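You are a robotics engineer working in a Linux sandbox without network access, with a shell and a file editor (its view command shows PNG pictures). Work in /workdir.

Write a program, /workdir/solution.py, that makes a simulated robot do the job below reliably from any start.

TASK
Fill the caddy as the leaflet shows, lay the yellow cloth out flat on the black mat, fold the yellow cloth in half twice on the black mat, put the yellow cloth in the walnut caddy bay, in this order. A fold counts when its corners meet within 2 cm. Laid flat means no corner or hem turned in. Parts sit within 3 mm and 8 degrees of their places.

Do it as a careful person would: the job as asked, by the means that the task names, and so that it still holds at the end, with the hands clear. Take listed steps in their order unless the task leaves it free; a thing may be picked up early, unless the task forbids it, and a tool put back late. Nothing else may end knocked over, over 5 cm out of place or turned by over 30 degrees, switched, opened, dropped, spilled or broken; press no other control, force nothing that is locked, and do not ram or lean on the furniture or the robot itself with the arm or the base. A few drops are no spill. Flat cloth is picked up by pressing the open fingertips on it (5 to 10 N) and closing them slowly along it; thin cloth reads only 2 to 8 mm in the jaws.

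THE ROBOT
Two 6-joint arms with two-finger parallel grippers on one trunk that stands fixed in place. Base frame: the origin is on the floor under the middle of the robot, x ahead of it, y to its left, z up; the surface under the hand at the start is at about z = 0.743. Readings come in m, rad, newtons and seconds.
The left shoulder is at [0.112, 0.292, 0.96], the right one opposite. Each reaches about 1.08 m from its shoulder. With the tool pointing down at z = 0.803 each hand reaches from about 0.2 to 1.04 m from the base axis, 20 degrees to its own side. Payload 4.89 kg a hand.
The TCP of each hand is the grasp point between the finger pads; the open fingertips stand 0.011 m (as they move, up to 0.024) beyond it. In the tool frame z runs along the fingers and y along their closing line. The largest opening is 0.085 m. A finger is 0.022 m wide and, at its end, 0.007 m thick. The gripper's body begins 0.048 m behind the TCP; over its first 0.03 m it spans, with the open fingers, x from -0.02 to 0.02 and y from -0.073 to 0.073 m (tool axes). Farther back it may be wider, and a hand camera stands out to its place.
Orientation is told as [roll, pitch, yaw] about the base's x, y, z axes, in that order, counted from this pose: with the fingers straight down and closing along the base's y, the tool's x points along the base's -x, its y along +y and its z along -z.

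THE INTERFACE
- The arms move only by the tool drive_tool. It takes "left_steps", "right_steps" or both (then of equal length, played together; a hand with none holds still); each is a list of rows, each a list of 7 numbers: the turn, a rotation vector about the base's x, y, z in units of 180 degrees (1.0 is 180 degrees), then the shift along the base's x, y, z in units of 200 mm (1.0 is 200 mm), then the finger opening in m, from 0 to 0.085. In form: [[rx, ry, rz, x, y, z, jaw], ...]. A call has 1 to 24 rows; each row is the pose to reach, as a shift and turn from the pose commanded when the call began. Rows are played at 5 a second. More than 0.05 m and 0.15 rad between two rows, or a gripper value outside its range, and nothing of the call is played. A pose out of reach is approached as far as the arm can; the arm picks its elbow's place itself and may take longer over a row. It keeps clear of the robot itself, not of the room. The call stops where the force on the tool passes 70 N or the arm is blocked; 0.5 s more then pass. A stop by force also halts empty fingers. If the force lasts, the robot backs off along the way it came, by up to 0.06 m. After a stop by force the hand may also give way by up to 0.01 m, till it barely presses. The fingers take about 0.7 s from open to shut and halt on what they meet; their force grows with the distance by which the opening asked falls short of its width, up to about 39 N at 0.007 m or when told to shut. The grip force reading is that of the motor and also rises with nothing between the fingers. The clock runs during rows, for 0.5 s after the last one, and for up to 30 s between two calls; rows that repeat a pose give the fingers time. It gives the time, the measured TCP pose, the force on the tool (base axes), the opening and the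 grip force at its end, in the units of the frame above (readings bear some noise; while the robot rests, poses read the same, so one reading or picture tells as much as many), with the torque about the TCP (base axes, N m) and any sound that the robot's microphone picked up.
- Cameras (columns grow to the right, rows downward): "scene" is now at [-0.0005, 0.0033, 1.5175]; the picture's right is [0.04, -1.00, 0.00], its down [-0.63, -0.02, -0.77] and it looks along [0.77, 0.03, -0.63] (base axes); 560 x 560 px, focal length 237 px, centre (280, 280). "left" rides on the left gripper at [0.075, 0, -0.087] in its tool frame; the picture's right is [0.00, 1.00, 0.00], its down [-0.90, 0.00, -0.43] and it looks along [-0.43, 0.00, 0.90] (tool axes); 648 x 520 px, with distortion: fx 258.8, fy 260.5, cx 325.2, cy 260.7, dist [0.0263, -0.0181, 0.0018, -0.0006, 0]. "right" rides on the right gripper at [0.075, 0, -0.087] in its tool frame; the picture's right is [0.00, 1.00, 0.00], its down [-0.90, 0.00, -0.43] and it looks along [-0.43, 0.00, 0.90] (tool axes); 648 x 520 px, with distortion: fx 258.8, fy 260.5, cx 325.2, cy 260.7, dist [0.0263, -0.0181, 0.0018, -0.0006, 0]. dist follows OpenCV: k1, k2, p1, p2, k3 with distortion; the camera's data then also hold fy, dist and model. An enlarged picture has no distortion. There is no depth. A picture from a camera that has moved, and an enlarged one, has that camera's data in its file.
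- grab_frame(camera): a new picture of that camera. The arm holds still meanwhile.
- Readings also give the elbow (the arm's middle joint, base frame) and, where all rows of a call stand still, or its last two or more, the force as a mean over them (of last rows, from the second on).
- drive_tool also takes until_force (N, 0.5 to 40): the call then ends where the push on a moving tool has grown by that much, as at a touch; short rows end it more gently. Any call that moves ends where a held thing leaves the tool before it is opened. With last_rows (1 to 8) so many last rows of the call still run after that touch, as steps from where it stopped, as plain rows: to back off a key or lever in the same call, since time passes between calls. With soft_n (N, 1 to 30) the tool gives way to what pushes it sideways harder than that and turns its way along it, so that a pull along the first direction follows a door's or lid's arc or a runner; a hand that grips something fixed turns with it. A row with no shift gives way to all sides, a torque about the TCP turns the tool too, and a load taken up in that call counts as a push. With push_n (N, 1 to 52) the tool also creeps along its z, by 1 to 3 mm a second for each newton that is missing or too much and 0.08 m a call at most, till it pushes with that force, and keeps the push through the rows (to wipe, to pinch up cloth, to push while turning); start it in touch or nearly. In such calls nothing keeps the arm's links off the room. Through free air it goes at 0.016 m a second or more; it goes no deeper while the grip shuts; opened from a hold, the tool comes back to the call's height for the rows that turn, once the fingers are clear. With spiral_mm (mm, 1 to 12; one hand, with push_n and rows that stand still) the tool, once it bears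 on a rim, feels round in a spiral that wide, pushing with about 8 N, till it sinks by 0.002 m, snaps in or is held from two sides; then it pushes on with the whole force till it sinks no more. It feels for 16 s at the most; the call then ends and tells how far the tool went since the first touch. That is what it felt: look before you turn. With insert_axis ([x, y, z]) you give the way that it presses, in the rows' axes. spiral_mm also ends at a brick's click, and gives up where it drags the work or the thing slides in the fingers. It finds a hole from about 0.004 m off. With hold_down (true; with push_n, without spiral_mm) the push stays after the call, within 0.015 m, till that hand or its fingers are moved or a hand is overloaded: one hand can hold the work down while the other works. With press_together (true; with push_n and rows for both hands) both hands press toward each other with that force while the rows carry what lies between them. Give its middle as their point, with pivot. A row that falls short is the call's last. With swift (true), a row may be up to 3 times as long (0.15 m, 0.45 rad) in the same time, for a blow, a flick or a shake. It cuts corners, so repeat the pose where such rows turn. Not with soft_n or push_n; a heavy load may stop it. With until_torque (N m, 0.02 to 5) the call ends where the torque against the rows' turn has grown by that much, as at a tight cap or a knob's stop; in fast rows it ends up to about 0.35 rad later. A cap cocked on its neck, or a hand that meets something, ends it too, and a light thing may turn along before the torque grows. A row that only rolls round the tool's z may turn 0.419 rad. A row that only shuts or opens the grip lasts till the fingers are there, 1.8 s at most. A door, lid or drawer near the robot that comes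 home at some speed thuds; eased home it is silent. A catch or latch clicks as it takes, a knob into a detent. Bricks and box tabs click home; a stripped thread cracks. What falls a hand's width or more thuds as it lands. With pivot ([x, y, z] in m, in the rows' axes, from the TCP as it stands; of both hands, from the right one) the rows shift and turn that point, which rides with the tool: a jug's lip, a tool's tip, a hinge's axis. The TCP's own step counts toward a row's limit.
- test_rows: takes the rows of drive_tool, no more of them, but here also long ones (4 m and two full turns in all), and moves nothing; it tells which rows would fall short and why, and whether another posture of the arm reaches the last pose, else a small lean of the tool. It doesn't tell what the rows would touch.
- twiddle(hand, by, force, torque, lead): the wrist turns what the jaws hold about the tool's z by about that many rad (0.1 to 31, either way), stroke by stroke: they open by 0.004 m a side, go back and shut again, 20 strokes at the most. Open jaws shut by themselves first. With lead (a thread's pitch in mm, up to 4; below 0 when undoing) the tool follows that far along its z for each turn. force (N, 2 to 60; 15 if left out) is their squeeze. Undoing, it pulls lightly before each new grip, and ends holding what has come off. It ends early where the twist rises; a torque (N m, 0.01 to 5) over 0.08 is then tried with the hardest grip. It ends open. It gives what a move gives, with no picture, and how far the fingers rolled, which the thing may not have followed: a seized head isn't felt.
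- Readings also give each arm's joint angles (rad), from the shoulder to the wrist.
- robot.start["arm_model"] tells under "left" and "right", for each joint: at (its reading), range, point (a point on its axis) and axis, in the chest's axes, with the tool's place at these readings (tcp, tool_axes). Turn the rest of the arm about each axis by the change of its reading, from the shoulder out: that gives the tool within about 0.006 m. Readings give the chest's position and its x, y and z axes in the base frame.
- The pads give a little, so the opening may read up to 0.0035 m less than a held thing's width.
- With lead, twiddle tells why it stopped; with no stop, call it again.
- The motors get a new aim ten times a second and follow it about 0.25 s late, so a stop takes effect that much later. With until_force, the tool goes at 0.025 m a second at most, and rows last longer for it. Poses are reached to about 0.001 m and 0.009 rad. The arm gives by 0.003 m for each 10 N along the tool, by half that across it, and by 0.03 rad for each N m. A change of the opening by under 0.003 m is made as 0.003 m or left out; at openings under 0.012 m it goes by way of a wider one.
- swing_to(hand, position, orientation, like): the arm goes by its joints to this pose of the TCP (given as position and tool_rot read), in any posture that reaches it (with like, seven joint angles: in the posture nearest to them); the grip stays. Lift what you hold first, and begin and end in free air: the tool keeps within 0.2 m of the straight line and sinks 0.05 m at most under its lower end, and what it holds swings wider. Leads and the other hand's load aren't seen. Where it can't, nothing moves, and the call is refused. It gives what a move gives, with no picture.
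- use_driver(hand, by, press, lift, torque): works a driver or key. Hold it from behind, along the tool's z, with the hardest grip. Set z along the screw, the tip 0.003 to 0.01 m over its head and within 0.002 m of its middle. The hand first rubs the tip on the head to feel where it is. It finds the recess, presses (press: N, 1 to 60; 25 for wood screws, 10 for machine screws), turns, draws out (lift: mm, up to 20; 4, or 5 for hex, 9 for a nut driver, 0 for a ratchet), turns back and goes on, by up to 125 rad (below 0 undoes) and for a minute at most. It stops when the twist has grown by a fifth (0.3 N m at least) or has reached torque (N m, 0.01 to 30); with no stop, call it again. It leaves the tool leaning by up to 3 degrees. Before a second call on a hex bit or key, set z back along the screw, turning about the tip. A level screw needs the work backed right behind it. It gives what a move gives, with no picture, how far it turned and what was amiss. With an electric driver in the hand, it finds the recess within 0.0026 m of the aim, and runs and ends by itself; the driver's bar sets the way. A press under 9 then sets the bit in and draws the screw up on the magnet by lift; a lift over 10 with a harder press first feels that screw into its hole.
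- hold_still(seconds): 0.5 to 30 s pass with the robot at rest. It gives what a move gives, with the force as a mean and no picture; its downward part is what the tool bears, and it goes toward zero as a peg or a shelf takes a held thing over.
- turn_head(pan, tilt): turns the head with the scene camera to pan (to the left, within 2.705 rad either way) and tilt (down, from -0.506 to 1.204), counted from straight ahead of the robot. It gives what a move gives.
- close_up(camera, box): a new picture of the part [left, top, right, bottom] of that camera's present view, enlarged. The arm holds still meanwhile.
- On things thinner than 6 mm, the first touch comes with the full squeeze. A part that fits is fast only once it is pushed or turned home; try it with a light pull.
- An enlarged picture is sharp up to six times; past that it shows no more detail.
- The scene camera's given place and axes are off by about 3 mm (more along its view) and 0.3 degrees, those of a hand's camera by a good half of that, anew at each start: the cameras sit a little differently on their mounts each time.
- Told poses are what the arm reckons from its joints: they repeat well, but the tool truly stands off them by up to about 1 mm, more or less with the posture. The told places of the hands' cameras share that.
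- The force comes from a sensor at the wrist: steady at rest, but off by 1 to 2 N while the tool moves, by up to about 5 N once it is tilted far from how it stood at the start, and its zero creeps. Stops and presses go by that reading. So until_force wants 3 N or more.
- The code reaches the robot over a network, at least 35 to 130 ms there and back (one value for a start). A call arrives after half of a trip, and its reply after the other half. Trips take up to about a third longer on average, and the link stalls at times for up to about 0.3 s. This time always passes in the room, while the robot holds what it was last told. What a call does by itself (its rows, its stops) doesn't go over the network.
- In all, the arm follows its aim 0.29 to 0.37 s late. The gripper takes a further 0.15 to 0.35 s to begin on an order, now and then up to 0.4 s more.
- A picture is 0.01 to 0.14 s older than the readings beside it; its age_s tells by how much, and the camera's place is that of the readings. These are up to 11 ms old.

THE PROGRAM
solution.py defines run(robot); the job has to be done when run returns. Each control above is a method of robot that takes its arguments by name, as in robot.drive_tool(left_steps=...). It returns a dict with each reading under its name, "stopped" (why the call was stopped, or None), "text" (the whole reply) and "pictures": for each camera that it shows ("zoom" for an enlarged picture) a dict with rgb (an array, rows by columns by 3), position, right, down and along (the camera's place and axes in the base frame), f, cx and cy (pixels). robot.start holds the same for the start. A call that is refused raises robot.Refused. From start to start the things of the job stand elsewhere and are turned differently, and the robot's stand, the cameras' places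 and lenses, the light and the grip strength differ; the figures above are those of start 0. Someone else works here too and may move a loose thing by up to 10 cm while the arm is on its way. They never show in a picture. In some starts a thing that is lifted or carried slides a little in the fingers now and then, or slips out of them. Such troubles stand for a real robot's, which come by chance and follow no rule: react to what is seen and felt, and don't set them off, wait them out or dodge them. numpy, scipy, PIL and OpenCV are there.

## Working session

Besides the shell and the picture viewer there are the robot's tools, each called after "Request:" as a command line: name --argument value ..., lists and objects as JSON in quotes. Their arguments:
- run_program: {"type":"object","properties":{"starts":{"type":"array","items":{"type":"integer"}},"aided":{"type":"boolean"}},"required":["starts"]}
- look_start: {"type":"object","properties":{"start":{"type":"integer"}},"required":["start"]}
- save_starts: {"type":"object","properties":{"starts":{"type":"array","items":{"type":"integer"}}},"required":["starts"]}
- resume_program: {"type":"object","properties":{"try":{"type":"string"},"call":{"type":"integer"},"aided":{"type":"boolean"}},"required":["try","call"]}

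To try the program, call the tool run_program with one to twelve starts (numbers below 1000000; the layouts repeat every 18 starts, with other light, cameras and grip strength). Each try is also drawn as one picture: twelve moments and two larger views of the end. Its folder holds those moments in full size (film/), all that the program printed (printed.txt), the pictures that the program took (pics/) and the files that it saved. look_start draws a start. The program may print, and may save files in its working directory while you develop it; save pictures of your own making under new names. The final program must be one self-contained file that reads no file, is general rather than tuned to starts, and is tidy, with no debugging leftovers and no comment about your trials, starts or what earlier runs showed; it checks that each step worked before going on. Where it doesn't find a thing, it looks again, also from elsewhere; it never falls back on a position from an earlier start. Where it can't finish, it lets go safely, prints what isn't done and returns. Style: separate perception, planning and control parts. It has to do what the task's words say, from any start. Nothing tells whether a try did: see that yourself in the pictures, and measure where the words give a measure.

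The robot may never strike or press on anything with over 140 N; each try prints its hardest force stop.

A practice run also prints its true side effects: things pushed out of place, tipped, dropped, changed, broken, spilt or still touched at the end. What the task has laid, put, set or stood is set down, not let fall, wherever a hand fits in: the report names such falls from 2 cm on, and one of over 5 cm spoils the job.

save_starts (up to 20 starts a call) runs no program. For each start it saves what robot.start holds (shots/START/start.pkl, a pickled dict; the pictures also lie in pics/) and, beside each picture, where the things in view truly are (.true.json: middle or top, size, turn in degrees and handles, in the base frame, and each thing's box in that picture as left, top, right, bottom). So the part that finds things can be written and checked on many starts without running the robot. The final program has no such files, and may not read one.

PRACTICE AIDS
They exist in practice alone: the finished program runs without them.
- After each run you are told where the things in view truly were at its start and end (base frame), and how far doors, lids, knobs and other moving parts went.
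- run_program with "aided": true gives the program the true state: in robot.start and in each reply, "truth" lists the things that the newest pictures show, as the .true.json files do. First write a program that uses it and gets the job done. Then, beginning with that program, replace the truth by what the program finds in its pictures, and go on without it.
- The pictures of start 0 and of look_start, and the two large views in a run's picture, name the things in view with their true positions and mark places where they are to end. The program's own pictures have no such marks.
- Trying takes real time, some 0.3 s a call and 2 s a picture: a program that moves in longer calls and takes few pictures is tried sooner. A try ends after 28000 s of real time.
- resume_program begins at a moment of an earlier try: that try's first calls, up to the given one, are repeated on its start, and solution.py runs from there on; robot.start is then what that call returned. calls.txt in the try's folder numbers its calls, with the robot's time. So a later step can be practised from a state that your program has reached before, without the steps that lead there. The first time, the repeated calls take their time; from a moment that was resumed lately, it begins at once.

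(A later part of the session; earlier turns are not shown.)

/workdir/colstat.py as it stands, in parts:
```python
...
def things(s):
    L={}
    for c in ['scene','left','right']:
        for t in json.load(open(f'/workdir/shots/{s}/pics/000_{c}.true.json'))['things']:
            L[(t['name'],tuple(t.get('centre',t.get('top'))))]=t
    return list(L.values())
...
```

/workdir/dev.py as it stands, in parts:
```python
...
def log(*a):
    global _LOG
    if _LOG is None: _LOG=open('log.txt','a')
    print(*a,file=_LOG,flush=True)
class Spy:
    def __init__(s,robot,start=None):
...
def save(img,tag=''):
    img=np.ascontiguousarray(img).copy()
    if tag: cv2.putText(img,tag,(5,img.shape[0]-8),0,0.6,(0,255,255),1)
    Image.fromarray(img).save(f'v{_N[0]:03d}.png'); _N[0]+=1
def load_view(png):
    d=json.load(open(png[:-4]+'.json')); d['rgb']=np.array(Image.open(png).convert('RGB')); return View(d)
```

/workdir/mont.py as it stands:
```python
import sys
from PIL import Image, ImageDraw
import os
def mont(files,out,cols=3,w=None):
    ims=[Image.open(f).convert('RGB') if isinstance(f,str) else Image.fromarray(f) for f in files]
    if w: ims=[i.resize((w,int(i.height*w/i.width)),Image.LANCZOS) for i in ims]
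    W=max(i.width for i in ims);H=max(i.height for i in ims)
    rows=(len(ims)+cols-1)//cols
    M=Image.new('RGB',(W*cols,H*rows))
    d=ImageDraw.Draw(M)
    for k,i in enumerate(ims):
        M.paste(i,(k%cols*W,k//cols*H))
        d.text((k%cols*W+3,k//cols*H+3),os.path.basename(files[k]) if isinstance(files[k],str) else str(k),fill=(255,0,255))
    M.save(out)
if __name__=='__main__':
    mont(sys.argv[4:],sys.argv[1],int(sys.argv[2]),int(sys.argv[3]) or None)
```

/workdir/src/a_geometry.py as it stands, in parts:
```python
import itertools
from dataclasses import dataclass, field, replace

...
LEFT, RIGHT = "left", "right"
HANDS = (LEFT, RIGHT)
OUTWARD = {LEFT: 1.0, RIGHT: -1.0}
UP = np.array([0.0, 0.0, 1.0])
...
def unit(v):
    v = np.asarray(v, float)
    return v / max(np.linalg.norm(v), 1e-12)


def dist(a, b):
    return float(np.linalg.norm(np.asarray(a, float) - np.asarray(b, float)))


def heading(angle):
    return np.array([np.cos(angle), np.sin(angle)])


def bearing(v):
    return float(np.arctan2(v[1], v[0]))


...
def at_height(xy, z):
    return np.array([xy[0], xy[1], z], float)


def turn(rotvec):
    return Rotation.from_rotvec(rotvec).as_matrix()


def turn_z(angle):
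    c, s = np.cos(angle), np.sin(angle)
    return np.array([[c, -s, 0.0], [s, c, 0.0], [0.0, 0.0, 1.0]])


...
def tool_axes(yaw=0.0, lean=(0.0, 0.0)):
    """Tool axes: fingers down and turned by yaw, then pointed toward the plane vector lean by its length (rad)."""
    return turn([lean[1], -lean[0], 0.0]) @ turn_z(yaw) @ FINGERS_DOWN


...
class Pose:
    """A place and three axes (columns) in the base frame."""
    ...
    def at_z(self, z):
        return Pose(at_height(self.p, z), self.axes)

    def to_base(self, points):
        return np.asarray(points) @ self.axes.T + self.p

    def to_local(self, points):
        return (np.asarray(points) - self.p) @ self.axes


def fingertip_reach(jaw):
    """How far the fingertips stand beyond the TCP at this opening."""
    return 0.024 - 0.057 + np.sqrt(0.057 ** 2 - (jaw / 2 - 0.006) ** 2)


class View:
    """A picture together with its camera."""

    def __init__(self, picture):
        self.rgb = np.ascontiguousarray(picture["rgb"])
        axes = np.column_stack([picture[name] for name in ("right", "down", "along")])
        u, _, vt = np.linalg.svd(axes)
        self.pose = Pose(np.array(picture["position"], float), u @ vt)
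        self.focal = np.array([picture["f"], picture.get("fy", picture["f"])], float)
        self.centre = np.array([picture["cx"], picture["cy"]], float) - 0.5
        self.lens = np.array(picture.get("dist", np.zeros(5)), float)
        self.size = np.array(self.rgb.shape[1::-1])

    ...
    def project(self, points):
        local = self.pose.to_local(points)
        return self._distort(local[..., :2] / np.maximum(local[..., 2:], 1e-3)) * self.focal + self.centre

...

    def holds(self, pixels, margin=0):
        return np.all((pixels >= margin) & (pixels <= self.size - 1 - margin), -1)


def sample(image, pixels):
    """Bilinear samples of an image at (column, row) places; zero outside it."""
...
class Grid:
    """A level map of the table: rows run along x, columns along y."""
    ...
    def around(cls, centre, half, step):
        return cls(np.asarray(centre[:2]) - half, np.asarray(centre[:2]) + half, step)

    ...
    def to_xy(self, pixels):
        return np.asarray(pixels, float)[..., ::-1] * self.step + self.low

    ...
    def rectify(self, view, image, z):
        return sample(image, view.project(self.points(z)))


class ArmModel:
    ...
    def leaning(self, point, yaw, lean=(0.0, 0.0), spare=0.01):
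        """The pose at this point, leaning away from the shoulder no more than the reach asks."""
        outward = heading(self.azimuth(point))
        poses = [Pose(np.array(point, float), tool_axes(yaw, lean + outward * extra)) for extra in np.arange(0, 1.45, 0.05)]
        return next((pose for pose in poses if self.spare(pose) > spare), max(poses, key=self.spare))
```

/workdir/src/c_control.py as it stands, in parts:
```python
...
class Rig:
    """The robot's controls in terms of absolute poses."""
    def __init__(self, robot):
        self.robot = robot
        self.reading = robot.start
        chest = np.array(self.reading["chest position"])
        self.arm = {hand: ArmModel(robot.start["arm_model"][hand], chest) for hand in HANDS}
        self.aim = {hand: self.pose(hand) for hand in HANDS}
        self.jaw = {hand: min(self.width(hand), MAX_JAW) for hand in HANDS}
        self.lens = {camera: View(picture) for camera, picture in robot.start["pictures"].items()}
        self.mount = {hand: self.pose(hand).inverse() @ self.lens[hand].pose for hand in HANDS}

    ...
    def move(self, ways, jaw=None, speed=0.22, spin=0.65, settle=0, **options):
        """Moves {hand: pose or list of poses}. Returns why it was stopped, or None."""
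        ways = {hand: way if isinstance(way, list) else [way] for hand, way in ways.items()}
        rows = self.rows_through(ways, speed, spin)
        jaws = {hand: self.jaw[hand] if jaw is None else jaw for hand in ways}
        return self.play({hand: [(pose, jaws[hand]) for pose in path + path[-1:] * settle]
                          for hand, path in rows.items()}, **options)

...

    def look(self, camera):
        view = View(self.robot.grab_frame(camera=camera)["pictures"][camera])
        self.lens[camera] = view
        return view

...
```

View /workdir/pics/m.png

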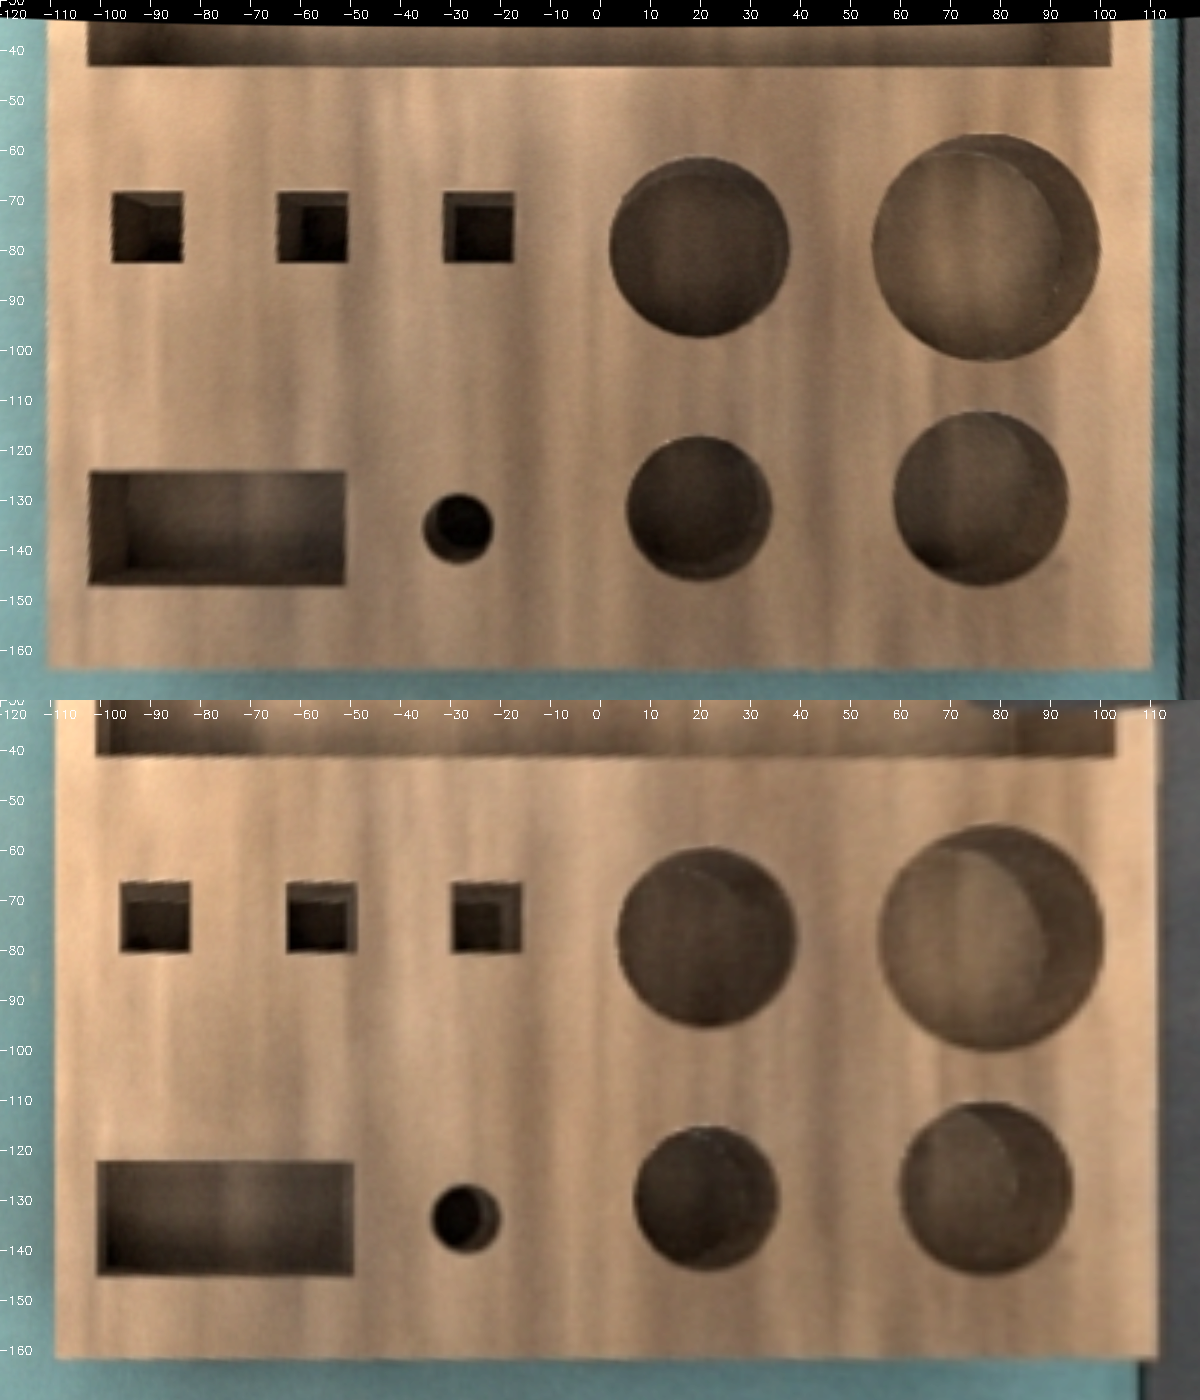

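```bash
cd /workdir
cat > src/b1_kit.py <<'E'


# =============================================================================
# What the things of the job look like, and where the leaflet puts the parts
# =============================================================================

TABLE_Z = 0.740
MAT_Z = 0.743
MAT_SIDE = 0.37
CADDY_Z = 0.774
CADDY_SIZE = (0.324, 0.220)
BAY_Z = 0.746
BAY_CENTRE = (-0.056, 0.0)
BAY_SIZE = (0.196, 0.204)
LEAFLET_SIZE = (0.193, 0.42, 0.265)
CLOTH_SIDE = 0.30


@dataclass(frozen=True)
class Hole:
    """A hole in the caddy's own frame (x toward its back): round with one size, square with two."""
    centre: tuple
    size: tuple


HOLES = {
    "oil": Hole((0.1281, 0.0764), (0.035,)),
    "soap": Hole((0.1300, 0.0202), (0.029,)),
    "pen": Hole((0.1340, -0.0280), (0.014,)),
    "cork": Hole((0.1340, -0.0763), (0.023, 0.051)),
    "tin": Hole((0.0779, 0.0775), (0.0455,)),
    "applicator": Hole((0.0779, 0.0202), (0.036,)),
    "stick 1": Hole((0.0739, -0.0241), (0.014, 0.014)),
    "stick 2": Hole((0.0739, -0.0571), (0.014, 0.014)),
    "stick 3": Hole((0.0739, -0.0901), (0.014, 0.014)),
}
E
cat > src/b2_see.py <<'E'


# =============================================================================
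# Perception: colours, edges and the fixed things on the table
# =============================================================================

def ramp(value, low, high):
    return np.clip((value - low) / (high - low), 0.0, 1.0)


def colours(view):
    """Redness and blueness (log ratios to green) and brightness of the white-balanced picture."""
    rgb = cv2.GaussianBlur(view.rgb.astype(np.float32), (0, 0), 0.8) * view.gain.astype(np.float32)
    logs = np.log(rgb + 4.0)
    return logs[..., 0] - logs[..., 1], logs[..., 2] - logs[..., 1], rgb[..., 1]


def table_colour(view):
    """How far each pixel looks like the table's teal top, from 0 to 1."""
    red, blue, _ = colours(view)
    return ramp(-red, 0.05, 0.13) * ramp(blue, -0.2, -0.1) * ramp(-blue, -0.3, -0.18)


def grey_gain(rgb):
    """The gains that make the middle one of these colours grey."""
    logs = np.log(rgb.reshape(-1, 3).astype(float) + 2.0)
    return np.exp(-np.median(logs - logs[:, 1:2], axis=0))


def level_pose(x, y, yaw, z=0.0):
    return Pose(np.array([x, y, z], float), turn_z(yaw))


def corners_of(centre, size, z):
    signs = np.array([[-1, -1], [1, -1], [1, 1], [-1, 1]])
    return np.column_stack([np.asarray(centre) + signs * np.asarray(size) / 2, np.full(4, z)])


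def rim(centre, size, z, spacing, margin=0.002):
    """Points along a level circle or rectangle, and their outward normals."""
    if len(size) == 1:
        angles = np.linspace(0, 2 * np.pi, max(12, int(np.pi * size[0] / spacing)), endpoint=False)
        normals = np.column_stack([np.cos(angles), np.sin(angles), 0 * angles])
        return at_height(centre, z) + normals * size[0] / 2, normals
    points, normals = [], []
    corners = corners_of(centre, size, z)
    for a, b in zip(corners, np.roll(corners, -1, 0)):
        along = unit(b - a)
        for step in np.linspace(margin, dist(a, b) - margin, max(3, int(dist(a, b) / spacing))):
            points.append(a + along * step)
            normals.append(np.cross(along, UP))
    return np.array(points), np.array(normals)


def picture_normals(view, points, normals):
    """Pixels of level outline points, the outline's outward direction there, and pixels per metre across it."""
    pixels = view.project(points)
    tangent = view.project(points + 1e-3 * np.cross(UP, normals)) - pixels
    outward = view.project(points + 1e-3 * normals) - pixels
    direction = np.column_stack([tangent[:, 1], -tangent[:, 0]]) / np.linalg.norm(tangent, axis=1, keepdims=True)
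    scale = np.sum(direction * outward, axis=1)
    return pixels, direction * np.sign(scale)[:, None], np.abs(scale) * 1e3


def steepest_step(image, pixels, directions, reach, rising=False):
    """Offsets (px) to the steepest step of the image along each direction, and how steep it is."""
    longest = float(np.max(reach))
    offsets = np.arange(-longest - 3, longest + 3.01, 0.5)
    sideways = np.column_stack([-directions[:, 1], directions[:, 0]])
    line = pixels[:, None] + offsets[:, None] * directions[:, None]
    profile = sum(sample(image, line + k * sideways[:, None]) for k in (-1.5, 0.0, 1.5)) / 3
    slope = ndimage.gaussian_filter1d(profile.reshape(*line.shape[:2], -1), 2.0, axis=1, order=1) * 2
    slope = slope.mean(-1) if rising else np.sqrt((slope ** 2).mean(-1))
    allowed = np.abs(offsets) <= np.broadcast_to(reach, len(pixels))[:, None]
    best = np.argmax(np.where(allowed, slope, -np.inf), axis=1)
    before, peak, after = (slope[np.arange(len(best)), best + k] for k in (-1, 0, 1))
    is_peak = (peak >= before) & (peak >= after)
    nudge = 0.25 * (after - before) / np.maximum(2 * peak - before - after, 1e-6)
    return offsets[best] + np.where(is_peak, nudge, 0.0), np.where(is_peak, peak, 0.0)


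def best_match(grid, layers, yaws):
    """The level pose that best fits a template: layers of (map, [(centre, size, weight), ...]) rectangles."""
    best = (-np.inf, None)
    half = int(0.3 / grid.step)
    local = Grid((-half * grid.step,) * 2, ((half + 0.5) * grid.step,) * 2, grid.step).points(0.0)
    for yaw in yaws:
        xy = (local @ turn_z(yaw))[..., :2]
        score = 0.0
        for image, boxes in layers:
            masks = [(np.all(np.abs(xy - centre) <= np.array(size) / 2, -1), weight) for centre, size, weight in boxes]
            kernel = sum(mask * weight / mask.sum() for mask, weight in masks)
            score = score + cv2.filter2D(image, -1, kernel.astype(np.float32), borderType=cv2.BORDER_CONSTANT)
        row, column = np.unravel_index(np.argmax(score), score.shape)
        if score[row, column] > best[0]:
            best = (score[row, column], level_pose(*grid.to_xy((column, row)), yaw))
    return best


def border_boxes(size, width, weight):
    """Template rectangles that frame a rectangle from outside (width > 0) or inside (width < 0)."""
    x, y = size
    return [((s * (x + width) / 2, 0), (abs(width), y), weight / 4) for s in (-1, 1)] + \
           [((0, s * (y + width) / 2), (x, abs(width)), weight / 4) for s in (-1, 1)]


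def find_mat(view):
    """The black mat: a square that is not teal, framed by teal."""
    grid = Grid((0.1, -0.8), (1.4, 0.8), 0.005)
    teal = grid.rectify(view, table_colour(view), MAT_Z)
    red, blue, _ = colours(view)
    grey = grid.rectify(view, 1 - ramp(np.hypot(red, blue), 0.1, 0.2), MAT_Z)
    size = (MAT_SIDE, MAT_SIDE)
    score, pose = best_match(grid, [(teal, border_boxes(size, 0.02, 1.0) + border_boxes(size, -0.02, -1.0)),
                                    (grey, [((0, 0), size, 0.5)])], np.radians(np.arange(-44, 45, 2)))
    return pose if score > 0.8 else None


def find_caddy(view):
    """The walnut caddy: a brown rectangle with dark holes at one end."""
    grid = Grid((0.1, -0.9), (1.4, 0.8), 0.004)
    red, blue, bright = colours(view)
    brown = ramp(red, 0.05, 0.13) * ramp(blue, -0.55, -0.4)
    shade = np.log(cv2.GaussianBlur(bright, (0, 0), view.focal[0] * 0.015) + 4) - np.log(bright + 4)
    holes = [(hole.centre, np.resize(hole.size, 2) * 0.8, 1 / len(HOLES)) for hole in HOLES.values()]
    frame = border_boxes(CADDY_SIZE, 0.02, -0.5) + border_boxes(CADDY_SIZE, -0.02, 0.5) + [((0, 0), CADDY_SIZE, 0.5)]
    layers = [(grid.rectify(view, brown, CADDY_Z), frame), (grid.rectify(view, np.clip(shade, -0.5, 0.5), CADDY_Z), holes)]
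    _, coarse = best_match(grid, layers, np.radians(np.arange(-180, 180, 10)))
    score, pose = best_match(grid, layers, bearing(coarse.axes[:, 0]) + np.radians(np.arange(-8, 8.1, 1)))
    return pose if score > 0.65 else None


def find_leaflet(view, mat):
    """The leaflet's stand, by the line where its sheet meets the table behind the mat."""
    grid = Grid(mat.p[:2] + (0.1, -0.55), mat.p[:2] + (0.6, 0.45), 0.005)
    teal = grid.rectify(view, table_colour(view), TABLE_Z)
    front, width = -LEAFLET_SIZE[0] / 2, LEAFLET_SIZE[1]
    boxes = [((front - 0.012, 0), (0.02, width), 1.0), ((front + 0.02, 0), (0.035, width), -1.0),
             ((front + 0.012, width / 2 + 0.03), (0.02, 0.04), 0.2), ((front + 0.012, -width / 2 - 0.03), (0.02, 0.04), 0.2)]
    score, pose = best_match(grid, [(teal, boxes)], np.radians(np.arange(-30, 31, 2)))
    return pose if score > 0.7 else None


def mat_outline(mat, eye):
    """The mat's outline as seen from eye: its lower edge on the sides that face the eye."""
    points, normals = rim((0, 0), (MAT_SIDE, MAT_SIDE), MAT_Z, 0.008, margin=0.025)
    facing = np.sum((mat.to_local(eye) - points) * normals, axis=1) > 0
    points[facing, 2] = TABLE_Z
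    return points, normals


def caddy_outline(holes):
    """The rims of the bay and of these holes."""
    rims = [rim(BAY_CENTRE, BAY_SIZE, CADDY_Z, 0.012, margin=0.01)]
    rims += [rim(hole.centre, hole.size, CADDY_Z, 0.003) for hole in holes]
    return np.concatenate([r[0] for r in rims]), np.concatenate([r[1] for r in rims])


def nudge(values):
    """The small change of pose given by three shifts and a rotation vector."""
    return Pose(np.array(values[:3], float), turn(values[3:6]))


def slid(pose, values):
    """The pose shifted in x and y and turned about the vertical."""
    return Pose(pose.p + (values[0], values[1], 0.0), turn_z(values[2]) @ pose.axes)


def adjust(sightings, things, cameras, reaches=(0.012, 0.006, 0.003, 0.0015, 0.0015)):
    """Fits the level poses of things, and the mounting errors of these cameras, to the edges in the pictures.

    sightings: (view, name of a thing, outline points, their normals). Returns the things' poses, the cameras'
    errors, and for each sighting the share of its visible points that lie on an edge.
    """
    names = list(things)
    spread = np.concatenate([[0.02, 0.02, 0.1]] * len(names)
                            + [[0.003, 0.003, 0.005] + [0.005] * 3 if c == "scene" else [0.0015] * 3 + [0.003] * 3
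                               for c in cameras])

    def unpack(x):
        x = x * spread
        poses = {name: slid(things[name], x[3 * i:3 * i + 3]) for i, name in enumerate(names)}
        return poses, {c: nudge(x[3 * len(names) + 6 * i:][:6]) for i, c in enumerate(cameras)}

    def misses(x, edges):
        poses, errors = unpack(x)
        return [np.sum((view.corrected(errors).project(poses[name].to_base(points)) - found) * directions, axis=1) / scale
                for view, name, points, found, directions, scale, _ in edges]

    x = np.zeros(len(spread))
    for reach in reaches:
        poses, errors = unpack(x)
        edges = []
        for view, name, points, normals in sightings:
            pixels, directions, scale = picture_normals(view.corrected(errors), poses[name].to_base(points),
                                                        normals @ poses[name].axes.T)
            seen = view.shows(pixels, margin=8)
            offsets, steep = steepest_step(view.rgb.mean(2, dtype=np.float32), pixels, directions,
                                           np.clip(reach * scale, 2.0, 40.0), rising=True)
            good = seen & (steep > 1.0)
            edges.append((view, name, points[good], (pixels + offsets[:, None] * directions)[good],
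                          directions[good], scale[good], seen.sum()))
        noise = max(reach / 6, 0.0003)

        def residuals(x):
            scaled = np.concatenate(misses(x, edges)) / noise
            return np.concatenate([np.sign(scaled) * np.sqrt(np.log1p(scaled ** 2)), x])

        x = optimize.least_squares(residuals, x, max_nfev=25).x
    shares = [np.sum(np.abs(miss) < 0.001) / max(edge[-1], 1) for miss, edge in zip(misses(x, edges), edges)]
    return (*unpack(x), shares)
E
python3 - <<'E'
import re
p='/workdir/src/a_geometry.py'; s=open(p).read()
s=s.replace("import itertools\n","import copy\nimport itertools\n")
s=s.replace('''    def __init__(self, picture):
        self.rgb =''','''    def __init__(self, picture, camera):
        self.camera = camera
        self.gain = np.ones(3)
        self.hidden = None
        self.rgb =''')
s=s.replace('''    def holds(self, pixels, margin=0):
        return np.all((pixels >= margin) & (pixels <= self.size - 1 - margin), -1)
''','''    def corrected(self, errors):
        """The same picture, with its camera moved by the mounting error given for it."""
        view = copy.copy(self)
        if self.camera in errors:
            view.pose = self.pose @ errors[self.camera]
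        return view

    def shows(self, pixels, margin=0):
        """Which pixels lie inside the picture and are not hidden by the hand."""
        inside = np.all((pixels >= margin) & (pixels <= self.size - 1 - margin), -1)
        return inside if self.hidden is None else inside & (sample(self.hidden, pixels) == 0)
''')
open(p,'w').write(s)
p='/workdir/dev.py'; s=open(p).read()
s=s.replace("return View(d)","return View(d,os.path.basename(png)[4:-4])")
open(p,'w').write(s)
E
cat > t_find.py <<'E'
from dev import *
from colstat import things
for s in range(18):
    d=pickle.load(open(f'shots/{s}/start.pkl','rb')); T={t['name']:t for t in things(s)}
    v=View(d['pictures']['scene'],'scene'); v.gain=grey_gain(v.rgb); t=time.time()
    m=find_mat(v); c=find_caddy(v); l=find_leaflet(v,m) if m else None
    M=np.array(T['black mat']['top'])
    f=lambda p,r:None if p is None else (np.round((p.p[:2]-r[:2])*1000).tolist(),round(np.degrees(bearing(p.axes[:,0]))))
    g2=grey_gain(sample(v.rgb,v.project(Grid.around(M+[-0.08,0,0],0.08,0.01).points(MAT_Z))))
    print(s,v.gain,g2,f(m,M),f(c,M+[-0.005,-0.32,0]),f(l,M),(np.array(T['leaflet']['centre'])-M,T['leaflet']['yaw']+90) if 'leaflet' in T else '',round(time.time()-t,1))
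E
python3 t_find.py
```

```text
0 [1.     1.     1.0167] [0.9655 1.     1.0351] ([-2.0, 0.0], 0) ([-5.0, 1.0], 0) ([338.0, -40.0], 0)  3.1
1 [1.037  1.     1.0417] [0.9804 1.     1.0851] ([8.0, 5.0], 0) ([7.0, 3.0], 0) ([323.0, -65.0], -2)  2.5
2 [0.9647 1.     1.0249] [0.9231 1.     1.0286] ([-2.0, 5.0], 0) ([-7.0, 5.0], 0) ([333.0, -80.0], 0)  2.7
3 [1.     1.     1.0159] [0.96   1.     1.0408] ([8.0, 5.0], 0) ([11.0, 1.0], 0) ([328.0, -95.0], 2) (array([ 0.316, -0.095,  0.13 ]), 3.0) 3.4
4 [1.     1.     1.0278] [0.9322 1.     1.0714] ([8.0, 5.0], 0) ([7.0, -1.0], 0) ([388.0, 160.0], -12)  3.4
5 [1.    1.    0.981] [0.9661 1.     0.9831] ([3.0, -0.0], 0) ([11.0, -5.0], 0) ([363.0, -15.0], 2)  3.3
6 [1.0057 1.     1.0088] [0.9877 1.     0.9773] ([3.0, -5.0], 0) ([5.0, -5.0], 0) ([348.0, -65.0], -4)  3.5
7 [0.8649 1.     1.1496] [0.8289 1.     1.1847] ([13.0, 5.0], 0) ([17.0, 3.0], -2) None  3.2
8 [1.0273 1.     1.0061] [1.     1.     1.0308] ([3.0, 5.0], 0) ([5.0, 3.0], 0) ([323.0, -80.0], -6) (array([ 0.316, -0.084,  0.13 ]), -7.0) 3.0
9 [1.1053 1.     0.9538] [1.0976 1.     0.92  ] ([18.0, -5.0], 0) ([13.0, -7.0], 0) ([363.0, -20.0], -8)  2.9
10 [0.9511 1.     1.0244] [0.9167 1.     1.0303] ([3.0, 0.0], 0) ([1.0, 5.0], 0) ([353.0, 30.0], -2)  2.8
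11 [1.0222 1.     1.0185] [1.     1.     1.0317] ([-2.0, 0.0], 0) ([-9.0, 1.0], 0) ([318.0, 75.0], 0)  3.1
12 [0.9605 1.     1.0349] [0.9032 1.     1.04  ] ([8.0, -5.0], 0) ([9.0, -5.0], 0) ([363.0, 40.0], 0)  2.2
13 [0.9874 1.     0.9889] [0.9649 1.     0.9683] ([3.0, -5.0], 0) ([-1.0, -1.0], 0) ([328.0, -80.0], -8)  2.3
14 [1.0377 1.     1.    ] [0.9737 1.     1.04  ] ([8.0, -0.0], 0) ([9.0, -5.0], 0) ([323.0, -80.0], -4) (array([ 0.312, -0.074,  0.13 ]), -8.0) 2.8
15 [1.0498 1.     1.    ] [1.0175 1.     1.    ] ([3.0, -5.0], 0) ([1.0, -5.0], 0) ([333.0, 60.0], 0)  3.1
16 [1.0161 1.     1.    ] [0.9633 1.     1.0213] ([3.0, -0.0], 0) ([-1.0, -1.0], 0) ([363.0, -50.0], 2)  3.0
17 [1.     1.     1.0175] [0.9565 1.     1.0227] ([-2.0, -5.0], 0) ([1.0, -9.0], 0) ([323.0, -100.0], -6) (array([ 0.322, -0.092,  0.13 ]), -7.0) 2.9
```

```bash
cd /workdir; cat >> src/a_geometry.py <<'E'


def slab(x, stations):
    """Corners of a convex piece that spans +-x, from (z, y from, y to) stations."""
    return np.array([[sx * x, y, z] for z, *ys in stations for y in ys for sx in (-1, 1)])


def finger_pieces(jaw):
    """The fingers, their links and the palm as convex pieces in the tool frame."""
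    tip, half = fingertip_reach(jaw), jaw / 2
    finger = [slab(0.011, [(tip, half, half + 0.007), (tip - 0.02, half, half + 0.009)]),
              slab(0.011, [(tip - 0.02, half, half + 0.009), (tip - 0.038, half, half + 0.014)]),
              slab(0.0195, [(tip - 0.039, half + 0.002, half + 0.015), (tip - 0.055, half - 0.004, half + 0.031),
                            (-0.078, 0.006, 0.060 + 0.3 * half), (-0.095, 0.006, 0.045)])]
    palm = [slab(0.02, [(-0.048, -0.02, 0.02), (-0.09, -0.045, 0.045)])]
    return finger + [piece * (1, -1, 1) for piece in finger] + palm


def hand_pieces(jaw):
    """The whole hand with its camera as convex pieces in the tool frame."""
    ring = np.array([[*heading(a) * 0.043, z] for a in np.arange(8) * np.pi / 4 for z in (-0.072, -0.2)])
    camera = slab(0.021, [(-0.08, -0.018, 0.018), (-0.125, -0.018, 0.018)]) + (0.083, 0, 0)
    plug = slab(0.012, [(-0.095, -0.018, 0.018), (-0.15, -0.018, 0.018)]) - (0.05, 0, 0)
    return finger_pieces(jaw) + [ring, camera, plug]
E
cat >> src/b2_see.py <<'E'


def silhouette(view, pose, pieces, grow=0):
    """The picture mask of convex pieces at a pose."""
    mask = np.zeros(view.rgb.shape[:2], np.uint8)
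    for piece in pieces:
        hull = cv2.convexHull(np.clip(view.project(pose.to_base(piece)), -4000, 4000).astype(np.float32))
        cv2.fillConvexPoly(mask, np.round(hull * 8).astype(np.int32), 1, shift=3)
    return cv2.dilate(mask, np.ones((2 * grow + 1,) * 2, np.uint8)) if grow else mask


def own_hand_mask(view, tool, jaw):
    """Where a hand's camera sees that hand."""
    base = slab(0.041, [(-0.066, -0.045, 0.045), (-0.095, -0.06, 0.06)])
    return silhouette(view, tool, finger_pieces(jaw) + [base], grow=int(0.025 * view.focal[0]))
E
python3 - <<'E'
p='/workdir/src/c_control.py'; s=open(p).read()
i=s.index("    def look(self, camera)")
s=s[:i]+'''    def _view(self, picture, camera):
        view = View(picture, camera).corrected(self.errors)
        view.gain = self.gains[camera]
        if camera in HANDS:
            view.hidden = own_hand_mask(view, self.pose(camera), self.width(camera))
        return view

    def look(self, camera):
        return self._view(self.robot.grab_frame(camera=camera)["pictures"][camera], camera)

    def lens_at(self, camera, tool=None):
        """The camera's whole view as it stands, or as it would with its hand at this pose."""
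        lens = copy.copy(self.lens[camera])
        if camera in HANDS:
            lens.pose = (tool or self.pose(camera)) @ self.mount[camera]
        return lens.corrected(self.errors)

    def zoom(self, camera, points, margin=0.0):
        """An enlarged picture that holds these points of the base frame, as far as the camera sees them."""
        lens = self.lens_at(camera)
        pixels = np.clip(lens.project(points).reshape(-1, 2), 0, lens.size)
        half = np.max((np.ptp(pixels, axis=0) / 2 + margin) / lens.size).clip(1 / 12, 0.45) * lens.size
        centre = np.clip((pixels.min(0) + pixels.max(0)) / 2, half, lens.size - half)
        box = [int(n) for n in (*centre - half, *centre + half)]
        return self._view(self.robot.close_up(camera=camera, box=box)["pictures"]["zoom"], camera)
'''
s=s.replace("View(picture) for camera","View(picture, camera) for camera")
s=s.replace("for hand in HANDS}\n\n    def pose","for hand in HANDS}\n        self.errors = {}\n        self.gains = {camera: grey_gain(self.lens[\"scene\"].rgb) for camera in self.lens}\n\n    def pose")
open(p,'w').write(s)
E
cat > src/d_survey.py <<'E'


# =============================================================================
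# The job, first stage: finding the fixed things and calibrating the cameras
# =============================================================================

TRAVEL_Z = 0.92


class Unfinished(Exception):
    """A step could not be done."""


@dataclass
class Bench:
    """The level poses of the things that stay where they are."""
    mat: Pose
    caddy: Pose
    leaflet: Pose


def rest_pose(hand):
    """A pose beside the work, out of the scene camera's way."""
    return Pose(np.array([0.48, 0.5 * OUTWARD[hand], 1.06]), tool_axes())


def step_aside(rig, *hands):
    rig.move({hand: [rig.aim[hand].at_z(max(rig.aim[hand].p[2], TRAVEL_Z)), rest_pose(hand)] for hand in hands}, speed=0.24)


def balance_on_mat(view, mat):
    """The gains that make the mat grey in this picture."""
    pixels = view.project(mat.to_base(Grid.around((0, 0), MAT_SIDE / 2 - 0.02, 0.01).points(MAT_Z)))
    return grey_gain(sample(view.rgb.astype(np.float32), pixels[view.shows(pixels)]))


def find_bench(rig):
    """Finds mat, caddy and leaflet with the scene camera, turning the head if one of them is not seen."""
    pan, tilt = rig.reading["head pan, tilt"]
    for glance in (None, (0.0, 0.8), (0.3, 0.7), (-0.3, 0.7), (0.0, 1.0), (pan, tilt)):
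        if glance:
            rig.turn_head(*glance)
        view = rig.zoom("scene", corners_of((0.8, 0.0), (0.9, 1.0), TABLE_Z))
        mat = find_mat(view)
        if mat is None:
            continue
        view.gain = rig.gains["scene"] = balance_on_mat(view, mat)
        caddy, leaflet = find_caddy(view), find_leaflet(view, mat)
        if caddy is not None and leaflet is not None:
            return Bench(mat, caddy, leaflet)
    raise Unfinished("the mat, the caddy or the leaflet was not found")


def calibrate(rig, bench):
    """Looks at the caddy's holes and the mat's edges from all round, and fits the cameras' mounts to that."""
    holes = bench.caddy.to_base([0.06, 0.0, CADDY_Z + 0.11])
    corner = bench.mat.to_base([-0.06, 0.06, MAT_Z + 0.25])
    whole_caddy = bench.caddy.to_base(corners_of((0, 0), CADDY_SIZE, CADDY_Z))
    whole_mat = bench.mat.to_base(corners_of((0, 0), (MAT_SIDE, MAT_SIDE), MAT_Z))
    scene = rig.zoom("scene", np.vstack([whole_caddy, whole_mat]), margin=6)
    views = {"mat": [scene], "caddy": [scene]}
    for yaw in (-2.2, -0.9, 0.0, 0.9, 2.2):
        rig.move({RIGHT: rig.arm[RIGHT].leaning(holes, yaw), LEFT: rig.arm[LEFT].leaning(corner, yaw - 0.4)}, settle=2)
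        views["caddy"].append(rig.zoom(RIGHT, whole_caddy, margin=10))
        views["mat"].append(rig.zoom(LEFT, whole_mat, margin=10))
    rig.move({RIGHT: rig.arm[RIGHT].leaning(bench.mat.to_base([-0.04, -0.1, MAT_Z + 0.28]), 0.0),
              LEFT: rest_pose(LEFT)}, settle=2)
    both = rig.zoom(RIGHT, np.vstack([whole_caddy, whole_mat]))
    sightings = [(view, "mat", *mat_outline(bench.mat, view.pose.p)) for view in views["mat"] + [both]]
    sightings += [(view, "caddy", *caddy_outline(HOLES.values())) for view in views["caddy"] + [both]]
    log_sightings(sightings, bench)
    poses, rig.errors, shares = adjust(sightings, {"mat": bench.mat, "caddy": bench.caddy}, list(rig.lens))
    bench.mat, bench.caddy = poses["mat"], poses["caddy"]
    rig.gains[LEFT] = balance_on_mat(views["mat"][3], bench.mat)
    rig.gains[RIGHT] = balance_on_mat(both, bench.mat)
    return shares
E
cat >> src/c_control.py <<'E'

    def turn_head(self, pan, tilt):
        self.reading = self.robot.turn_head(pan=pan, tilt=tilt)
        self.lens["scene"] = View(self.robot.grab_frame(camera="scene")["pictures"]["scene"], "scene")
E
cat >> dev.py <<'E'
def log_sightings(s,b): pickle.dump((s,b),open('sight.pkl','wb'))
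def draw_pieces(v,pose,pieces,img=None,col=(255,0,0)):
    img=v.rgb.copy() if img is None else img
    for p in pieces:
        h=cv2.convexHull(np.clip(v.project(pose.to_base(p)),-4000,4000).astype(np.float32)); cv2.polylines(img,[np.round(h*8).astype(np.int32)],True,col,1,cv2.LINE_AA,3)
    return img
E
cat > solution.py <<'E'
import sys,os
sys.path.insert(0,'/workdir')
from dev import *
def run(robot):
    spy=Spy(robot); rig=Rig(spy)
    step_aside(rig,*HANDS)
    b=find_bench(rig); log(b)
    t=time.time(); sh=calibrate(rig,b)
    print(np.round(sh,2),b.mat.p,bearing(b.mat.axes[:,0]),b.caddy.p,bearing(b.caddy.axes[:,0]),b.leaflet.p-b.mat.p,bearing(b.leaflet.axes[:,0]))
    for c,e in rig.errors.items(): print(c,e.p*1000,Rotation.from_matrix(e.axes).as_rotvec(degrees=True))
    if abs(b.mat.p[0]-0.51)<0.02:
      for yaw,jaw in ((0,0.085),(0,0.03),(np.pi/2,0.0)):
        rig.move({RIGHT:Pose(np.array([0.5,0,1.1]),tool_axes(yaw,(0.7,0)))},jaw=jaw,settle=3)
        P=rig.pose(RIGHT); v=rig.zoom('scene',P.to_base(np.concatenate(hand_pieces(jaw))),4); save(draw_pieces(v,P,hand_pieces(jaw)))
        v=rig.look(RIGHT); o=draw_pieces(v,P,finger_pieces(jaw)); o[v.hidden>0,2]=120; save(o)
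E
```

```text
(no output)
```

Request:
run_program --starts '[8,7,9,4]'

```text
start 8: the program ran to its end; ended at 42 s after 29 calls; force stops 0; side effects: none; picture: runs/010_start8/film.png
truly, at the start (base frame, m): table oil bottle middle [0.582, 0.193, 0.784], turned -130.0 degrees; wood soap bottle middle [0.822, 0.211, 0.78], turned -160.0 degrees; touch up pen middle [0.672, 0.354, 0.792], turned -78.0 degrees; cork block middle [0.798, 0.331, 0.763], turned -123.0 degrees; wax tin middle [0.746, 0.197, 0.758], turned -132.0 degrees; wax applicator middle [0.789, 0.426, 0.765], turned -138.0 degrees; filler stick middle [0.712, 0.256, 0.766], turned -99.0 degrees; filler stick middle [0.671, 0.19, 0.766], turned 4.0 degrees; filler stick middle [0.579, 0.269, 0.766], turned 42.0 degrees; yellow cloth middle [0.397, 0.36, 0.76], its own corners [[0.347, 0.349, 0.741], [0.418, 0.287, 0.741], [0.34, 0.303, 0.752], [0.419, 0.488, 0.741]], 24% lying open; black mat top [0.512, -0.035, 0.743], turned -90.0 degrees; walnut caddy bay top [0.451, -0.355, 0.746], turned -90.0 degrees; pen holder middle [0.607, 0.341, 0.752], turned -78.0 degrees; leaflet middle [0.828, -0.119, 0.873], turned -97.0 degrees; walnut caddy middle [0.507, -0.355, 0.757], turned -90.0 degrees
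truly, at the end (base frame, m): table oil bottle middle [0.582, 0.193, 0.784], turned -130.0 degrees; wood soap bottle middle [0.822, 0.211, 0.78], turned -160.0 degrees; touch up pen middle [0.672, 0.354, 0.792], turned -78.0 degrees; cork block middle [0.798, 0.331, 0.763], turned -123.0 degrees; wax tin middle [0.746, 0.197, 0.758], turned -132.0 degrees; wax applicator middle [0.789, 0.426, 0.765], turned -138.0 degrees; filler stick middle [0.712, 0.256, 0.766], turned -99.0 degrees; filler stick middle [0.671, 0.19, 0.766], turned 4.0 degrees; filler stick middle [0.579, 0.269, 0.766], turned 42.0 degrees; yellow cloth middle [0.397, 0.36, 0.76], its own corners [[0.347, 0.349, 0.741], [0.418, 0.287, 0.741], [0.34, 0.303, 0.752], [0.419, 0.488, 0.741]], 24% lying open; black mat top [0.512, -0.035, 0.743], turned -90.0 degrees; walnut caddy bay top [0.451, -0.355, 0.746], turned -90.0 degrees; pen holder middle [0.607, 0.341, 0.752], turned -78.0 degrees; leaflet middle [0.828, -0.119, 0.873], turned -97.0 degrees
[1.   1.   1.   1.   0.98 1.   1.   1.   0.98 1.   1.   1.   1.   1.  ] [ 0.5117 -0.0359  0.    ] 0.0009585872768957059 [ 0.5075 -0.3564  0.    ] 0.0009689596348304961 [ 0.3283 -0.0741  0.    ] -0.10471975511965978
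scene [2.6936 1.6619 2.87  ] [-0.1269  0.1619  0.0948]
right [-2.5975  1.0004 -0.535 ] [ 0.1759  0.4178 -0.1578]
left [ 0.1573 -1.0041  1.0657] [ 0.0832 -0.1003 -0.1467]

start 7: the program ran to its end; ended at 29 s after 20 calls; force stops 0; side effects: none; picture: runs/010_start7/film.png
truly, at the start (base frame, m): table oil bottle middle [0.924, 0.218, 0.784], turned -105.0 degrees; wood soap bottle middle [0.758, 0.45, 0.78], turned 32.0 degrees; touch up pen middle [0.879, 0.368, 0.792], turned -95.0 degrees; cork block middle [0.705, 0.207, 0.763], turned 9.0 degrees; wax tin middle [0.801, 0.515, 0.758], turned -91.0 degrees; wax applicator middle [0.59, 0.474, 0.765], turned 46.0 degrees; filler stick middle [0.678, 0.368, 0.766], turned 109.0 degrees; filler stick middle [1.014, 0.241, 0.766], turned 129.0 degrees; filler stick middle [0.888, 0.278, 0.766], turned -31.0 degrees; yellow cloth middle [0.573, 0.309, 0.76], its own corners [[0.529, 0.317, 0.741], [0.561, 0.203, 0.741], [0.513, 0.275, 0.741], [0.644, 0.393, 0.742]], 19% lying open; black mat top [0.712, -0.035, 0.743], turned -90.0 degrees; walnut caddy bay top [0.651, -0.355, 0.746], turned -90.0 degrees; walnut caddy middle [0.707, -0.355, 0.757], turned -90.0 degrees; pen holder middle [0.813, 0.374, 0.752], turned -95.0 degrees
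truly, at the end (base frame, m): table oil bottle middle [0.924, 0.218, 0.784], turned -105.0 degrees; wood soap bottle middle [0.758, 0.45, 0.78], turned 32.0 degrees; touch up pen middle [0.879, 0.368, 0.792], turned -95.0 degrees; cork block middle [0.705, 0.207, 0.763], turned 9.0 degrees; wax tin middle [0.801, 0.515, 0.758], turned -91.0 degrees; wax applicator middle [0.59, 0.474, 0.765], turned 46.0 degrees; filler stick middle [0.678, 0.368, 0.766], turned 109.0 degrees; filler stick middle [1.014, 0.241, 0.766], turned 129.0 degrees; filler stick middle [0.888, 0.278, 0.766], turned -31.0 degrees; yellow cloth middle [0.573, 0.309, 0.76], its own corners [[0.529, 0.317, 0.741], [0.561, 0.203, 0.741], [0.513, 0.275, 0.741], [0.644, 0.393, 0.742]], 19% lying open; black mat top [0.712, -0.035, 0.743], turned -90.0 degrees; walnut caddy bay top [0.651, -0.355, 0.746], turned -90.0 degrees; walnut caddy middle [0.707, -0.355, 0.757], turned -90.0 degrees; leaflet middle [1.04, -0.12, 0.873], turned -99.0 degrees
[1.   0.54 0.67 0.53 0.59 0.5  0.79 1.   0.1  0.08 0.27 0.1  0.25 0.94] [ 0.7175 -0.0336  0.    ] 0.017081652626499553 [ 0.7182 -0.3542  0.    ] 0.016870092444858018 [ 0.3425 -0.0764  0.    ] -0.13962634015954636
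scene [11.0144  0.3898 -0.2535] [-0.2756 -0.5769 -0.5022]
right [1.9704 4.3072 1.4674] [-0.0639  0.4177 -0.9517]
left [-1.9983  0.1368 -1.8504] [ 0.0762  0.3159 -0.8425]

start 9: the program ran to its end; ended at 28 s after 20 calls; force stops 0; side effects: none; picture: runs/010_start9/film.png
truly, at the start (base frame, m): table oil bottle middle [0.969, 0.293, 0.784], turned 84.0 degrees; wood soap bottle middle [0.787, 0.509, 0.78], turned 154.0 degrees; touch up pen middle [1.017, 0.445, 0.792], turned -85.0 degrees; cork block middle [1.065, 0.285, 0.763], turned 70.0 degrees; wax tin middle [0.834, 0.245, 0.758], turned -10.0 degrees; wax applicator middle [0.86, 0.351, 0.765], turned 169.0 degrees; filler stick middle [0.902, 0.287, 0.766], turned -119.0 degrees; filler stick middle [0.772, 0.278, 0.766], turned -164.0 degrees; yellow cloth middle [0.683, 0.343, 0.76], its own corners [[0.629, 0.346, 0.741], [0.673, 0.242, 0.741], [0.626, 0.295, 0.759], [0.711, 0.46, 0.741]], 22% lying open; black mat top [0.812, 0.015, 0.743], turned -90.0 degrees; walnut caddy bay top [0.751, -0.305, 0.746], turned -90.0 degrees; pen holder middle [0.951, 0.439, 0.752], turned -85.0 degrees
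truly, at the end (base frame, m): table oil bottle middle [0.969, 0.293, 0.784], turned 84.0 degrees; wood soap bottle middle [0.787, 0.509, 0.78], turned 154.0 degrees; touch up pen middle [1.017, 0.445, 0.792], turned -85.0 degrees; cork block middle [1.065, 0.285, 0.763], turned 70.0 degrees; wax tin middle [0.834, 0.245, 0.758], turned -10.0 degrees; wax applicator middle [0.86, 0.351, 0.765], turned 169.0 degrees; filler stick middle [0.916, 0.251, 0.766], turned -59.0 degrees; filler stick middle [0.902, 0.287, 0.766], turned -119.0 degrees; filler stick middle [0.772, 0.278, 0.766], turned -164.0 degrees; yellow cloth middle [0.683, 0.343, 0.76], its own corners [[0.629, 0.346, 0.741], [0.673, 0.242, 0.741], [0.626, 0.295, 0.759], [0.711, 0.46, 0.741]], 22% lying open; black mat top [0.812, 0.015, 0.743], turned -90.0 degrees; walnut caddy bay top [0.751, -0.305, 0.746], turned -90.0 degrees; walnut caddy middle [0.807, -0.305, 0.757], turned -90.0 degrees; leaflet middle [1.159, 0.005, 0.873], turned -97.0 degrees
[1.   1.   0.96 0.94 0.93 0.99 0.71 1.   0.98 1.   1.   1.   0.98 1.  ] [0.8117 0.0158 0.    ] -0.0031497268695324303 [ 0.8065 -0.3054  0.    ] -0.0016295793051343322 [ 0.3683 -0.0258  0.    ] -0.10471975511965978
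scene [-2.7803  1.2121 -6.8883] [-0.4239 -0.262  -0.1038]
right [ 0.9181 -0.1636  0.3253] [ 0.0522 -0.0817  0.1986]
left [ 0.7639 -1.5321 -1.8603] [ 0.1023 -0.0339  0.2158]

start 4: the program ran to its end; ended at 29 s after 20 calls; force stops 0; side effects: none; picture: runs/010_start4/film.png
truly, at the start (base frame, m): table oil bottle middle [0.905, 0.586, 0.784], turned 82.0 degrees; wood soap bottle middle [0.968, 0.548, 0.78], turned -161.0 degrees; touch up pen middle [0.899, 0.453, 0.792], turned -95.0 degrees; cork block middle [0.78, 0.546, 0.763], turned -55.0 degrees; wax tin middle [0.874, 0.313, 0.758], turned -114.0 degrees; wax applicator middle [1.094, 0.406, 0.765], turned 1.0 degrees; filler stick middle [0.773, 0.304, 0.766], turned 63.0 degrees; filler stick middle [0.783, 0.27, 0.766], turned 39.0 degrees; filler stick middle [0.959, 0.348, 0.766], turned 80.0 degrees; yellow cloth middle [0.699, 0.384, 0.762], its own corners [[0.639, 0.388, 0.741], [0.692, 0.307, 0.74], [0.654, 0.358, 0.781], [0.712, 0.508, 0.741]], 22% lying open; black mat top [0.762, 0.065, 0.743], turned -90.0 degrees; walnut caddy bay top [0.701, -0.255, 0.746], turned -90.0 degrees; walnut caddy middle [0.757, -0.255, 0.757], turned -90.0 degrees; pen holder middle [0.834, 0.459, 0.752], turned -95.0 degrees
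truly, at the end (base frame, m): table oil bottle middle [0.905, 0.586, 0.784], turned 82.0 degrees; wood soap bottle middle [0.968, 0.548, 0.78], turned -161.0 degrees; touch up pen middle [0.899, 0.453, 0.792], turned -95.0 degrees; cork block middle [0.78, 0.546, 0.763], turned -55.0 degrees; wax tin middle [0.874, 0.313, 0.758], turned -114.0 degrees; wax applicator middle [1.094, 0.406, 0.765], turned 1.0 degrees; filler stick middle [0.773, 0.304, 0.766], turned 63.0 degrees; filler stick middle [0.783, 0.27, 0.766], turned 39.0 degrees; filler stick middle [0.959, 0.348, 0.766], turned 80.0 degrees; yellow cloth middle [0.699, 0.384, 0.762], its own corners [[0.639, 0.388, 0.741], [0.692, 0.307, 0.74], [0.654, 0.358, 0.781], [0.712, 0.508, 0.741]], 22% lying open; black mat top [0.762, 0.065, 0.743], turned -90.0 degrees; walnut caddy bay top [0.701, -0.255, 0.746], turned -90.0 degrees; walnut caddy middle [0.757, -0.255, 0.757], turned -90.0 degrees; leaflet middle [1.124, 0.055, 0.873], turned -88.0 degrees
[1.   1.   1.   1.   1.   1.   0.99 1.   1.   1.   1.   1.   1.   1.  ] [0.7618 0.0654 0.    ] 0.0004170088812980989 [ 0.7569 -0.2545  0.    ] -0.0003349048023223508 [ 0.3782 -0.0054  0.    ] 0.03490658503988659
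scene [-3.8453 -0.5042 -0.1204] [-0.2312  0.19    0.2616]
right [1.1013 0.1452 0.1534] [ 0.0392 -0.0664  0.1121]
left [ 1.4554  0.4834 -3.1677] [0.0616 0.2186 0.0596]
```

```bash
cd /workdir; python3 mont.py pics/m.png 3 500 runs/010_start8/v00{0,2,4,1,3,5}.png
```

```text
(no output)
```

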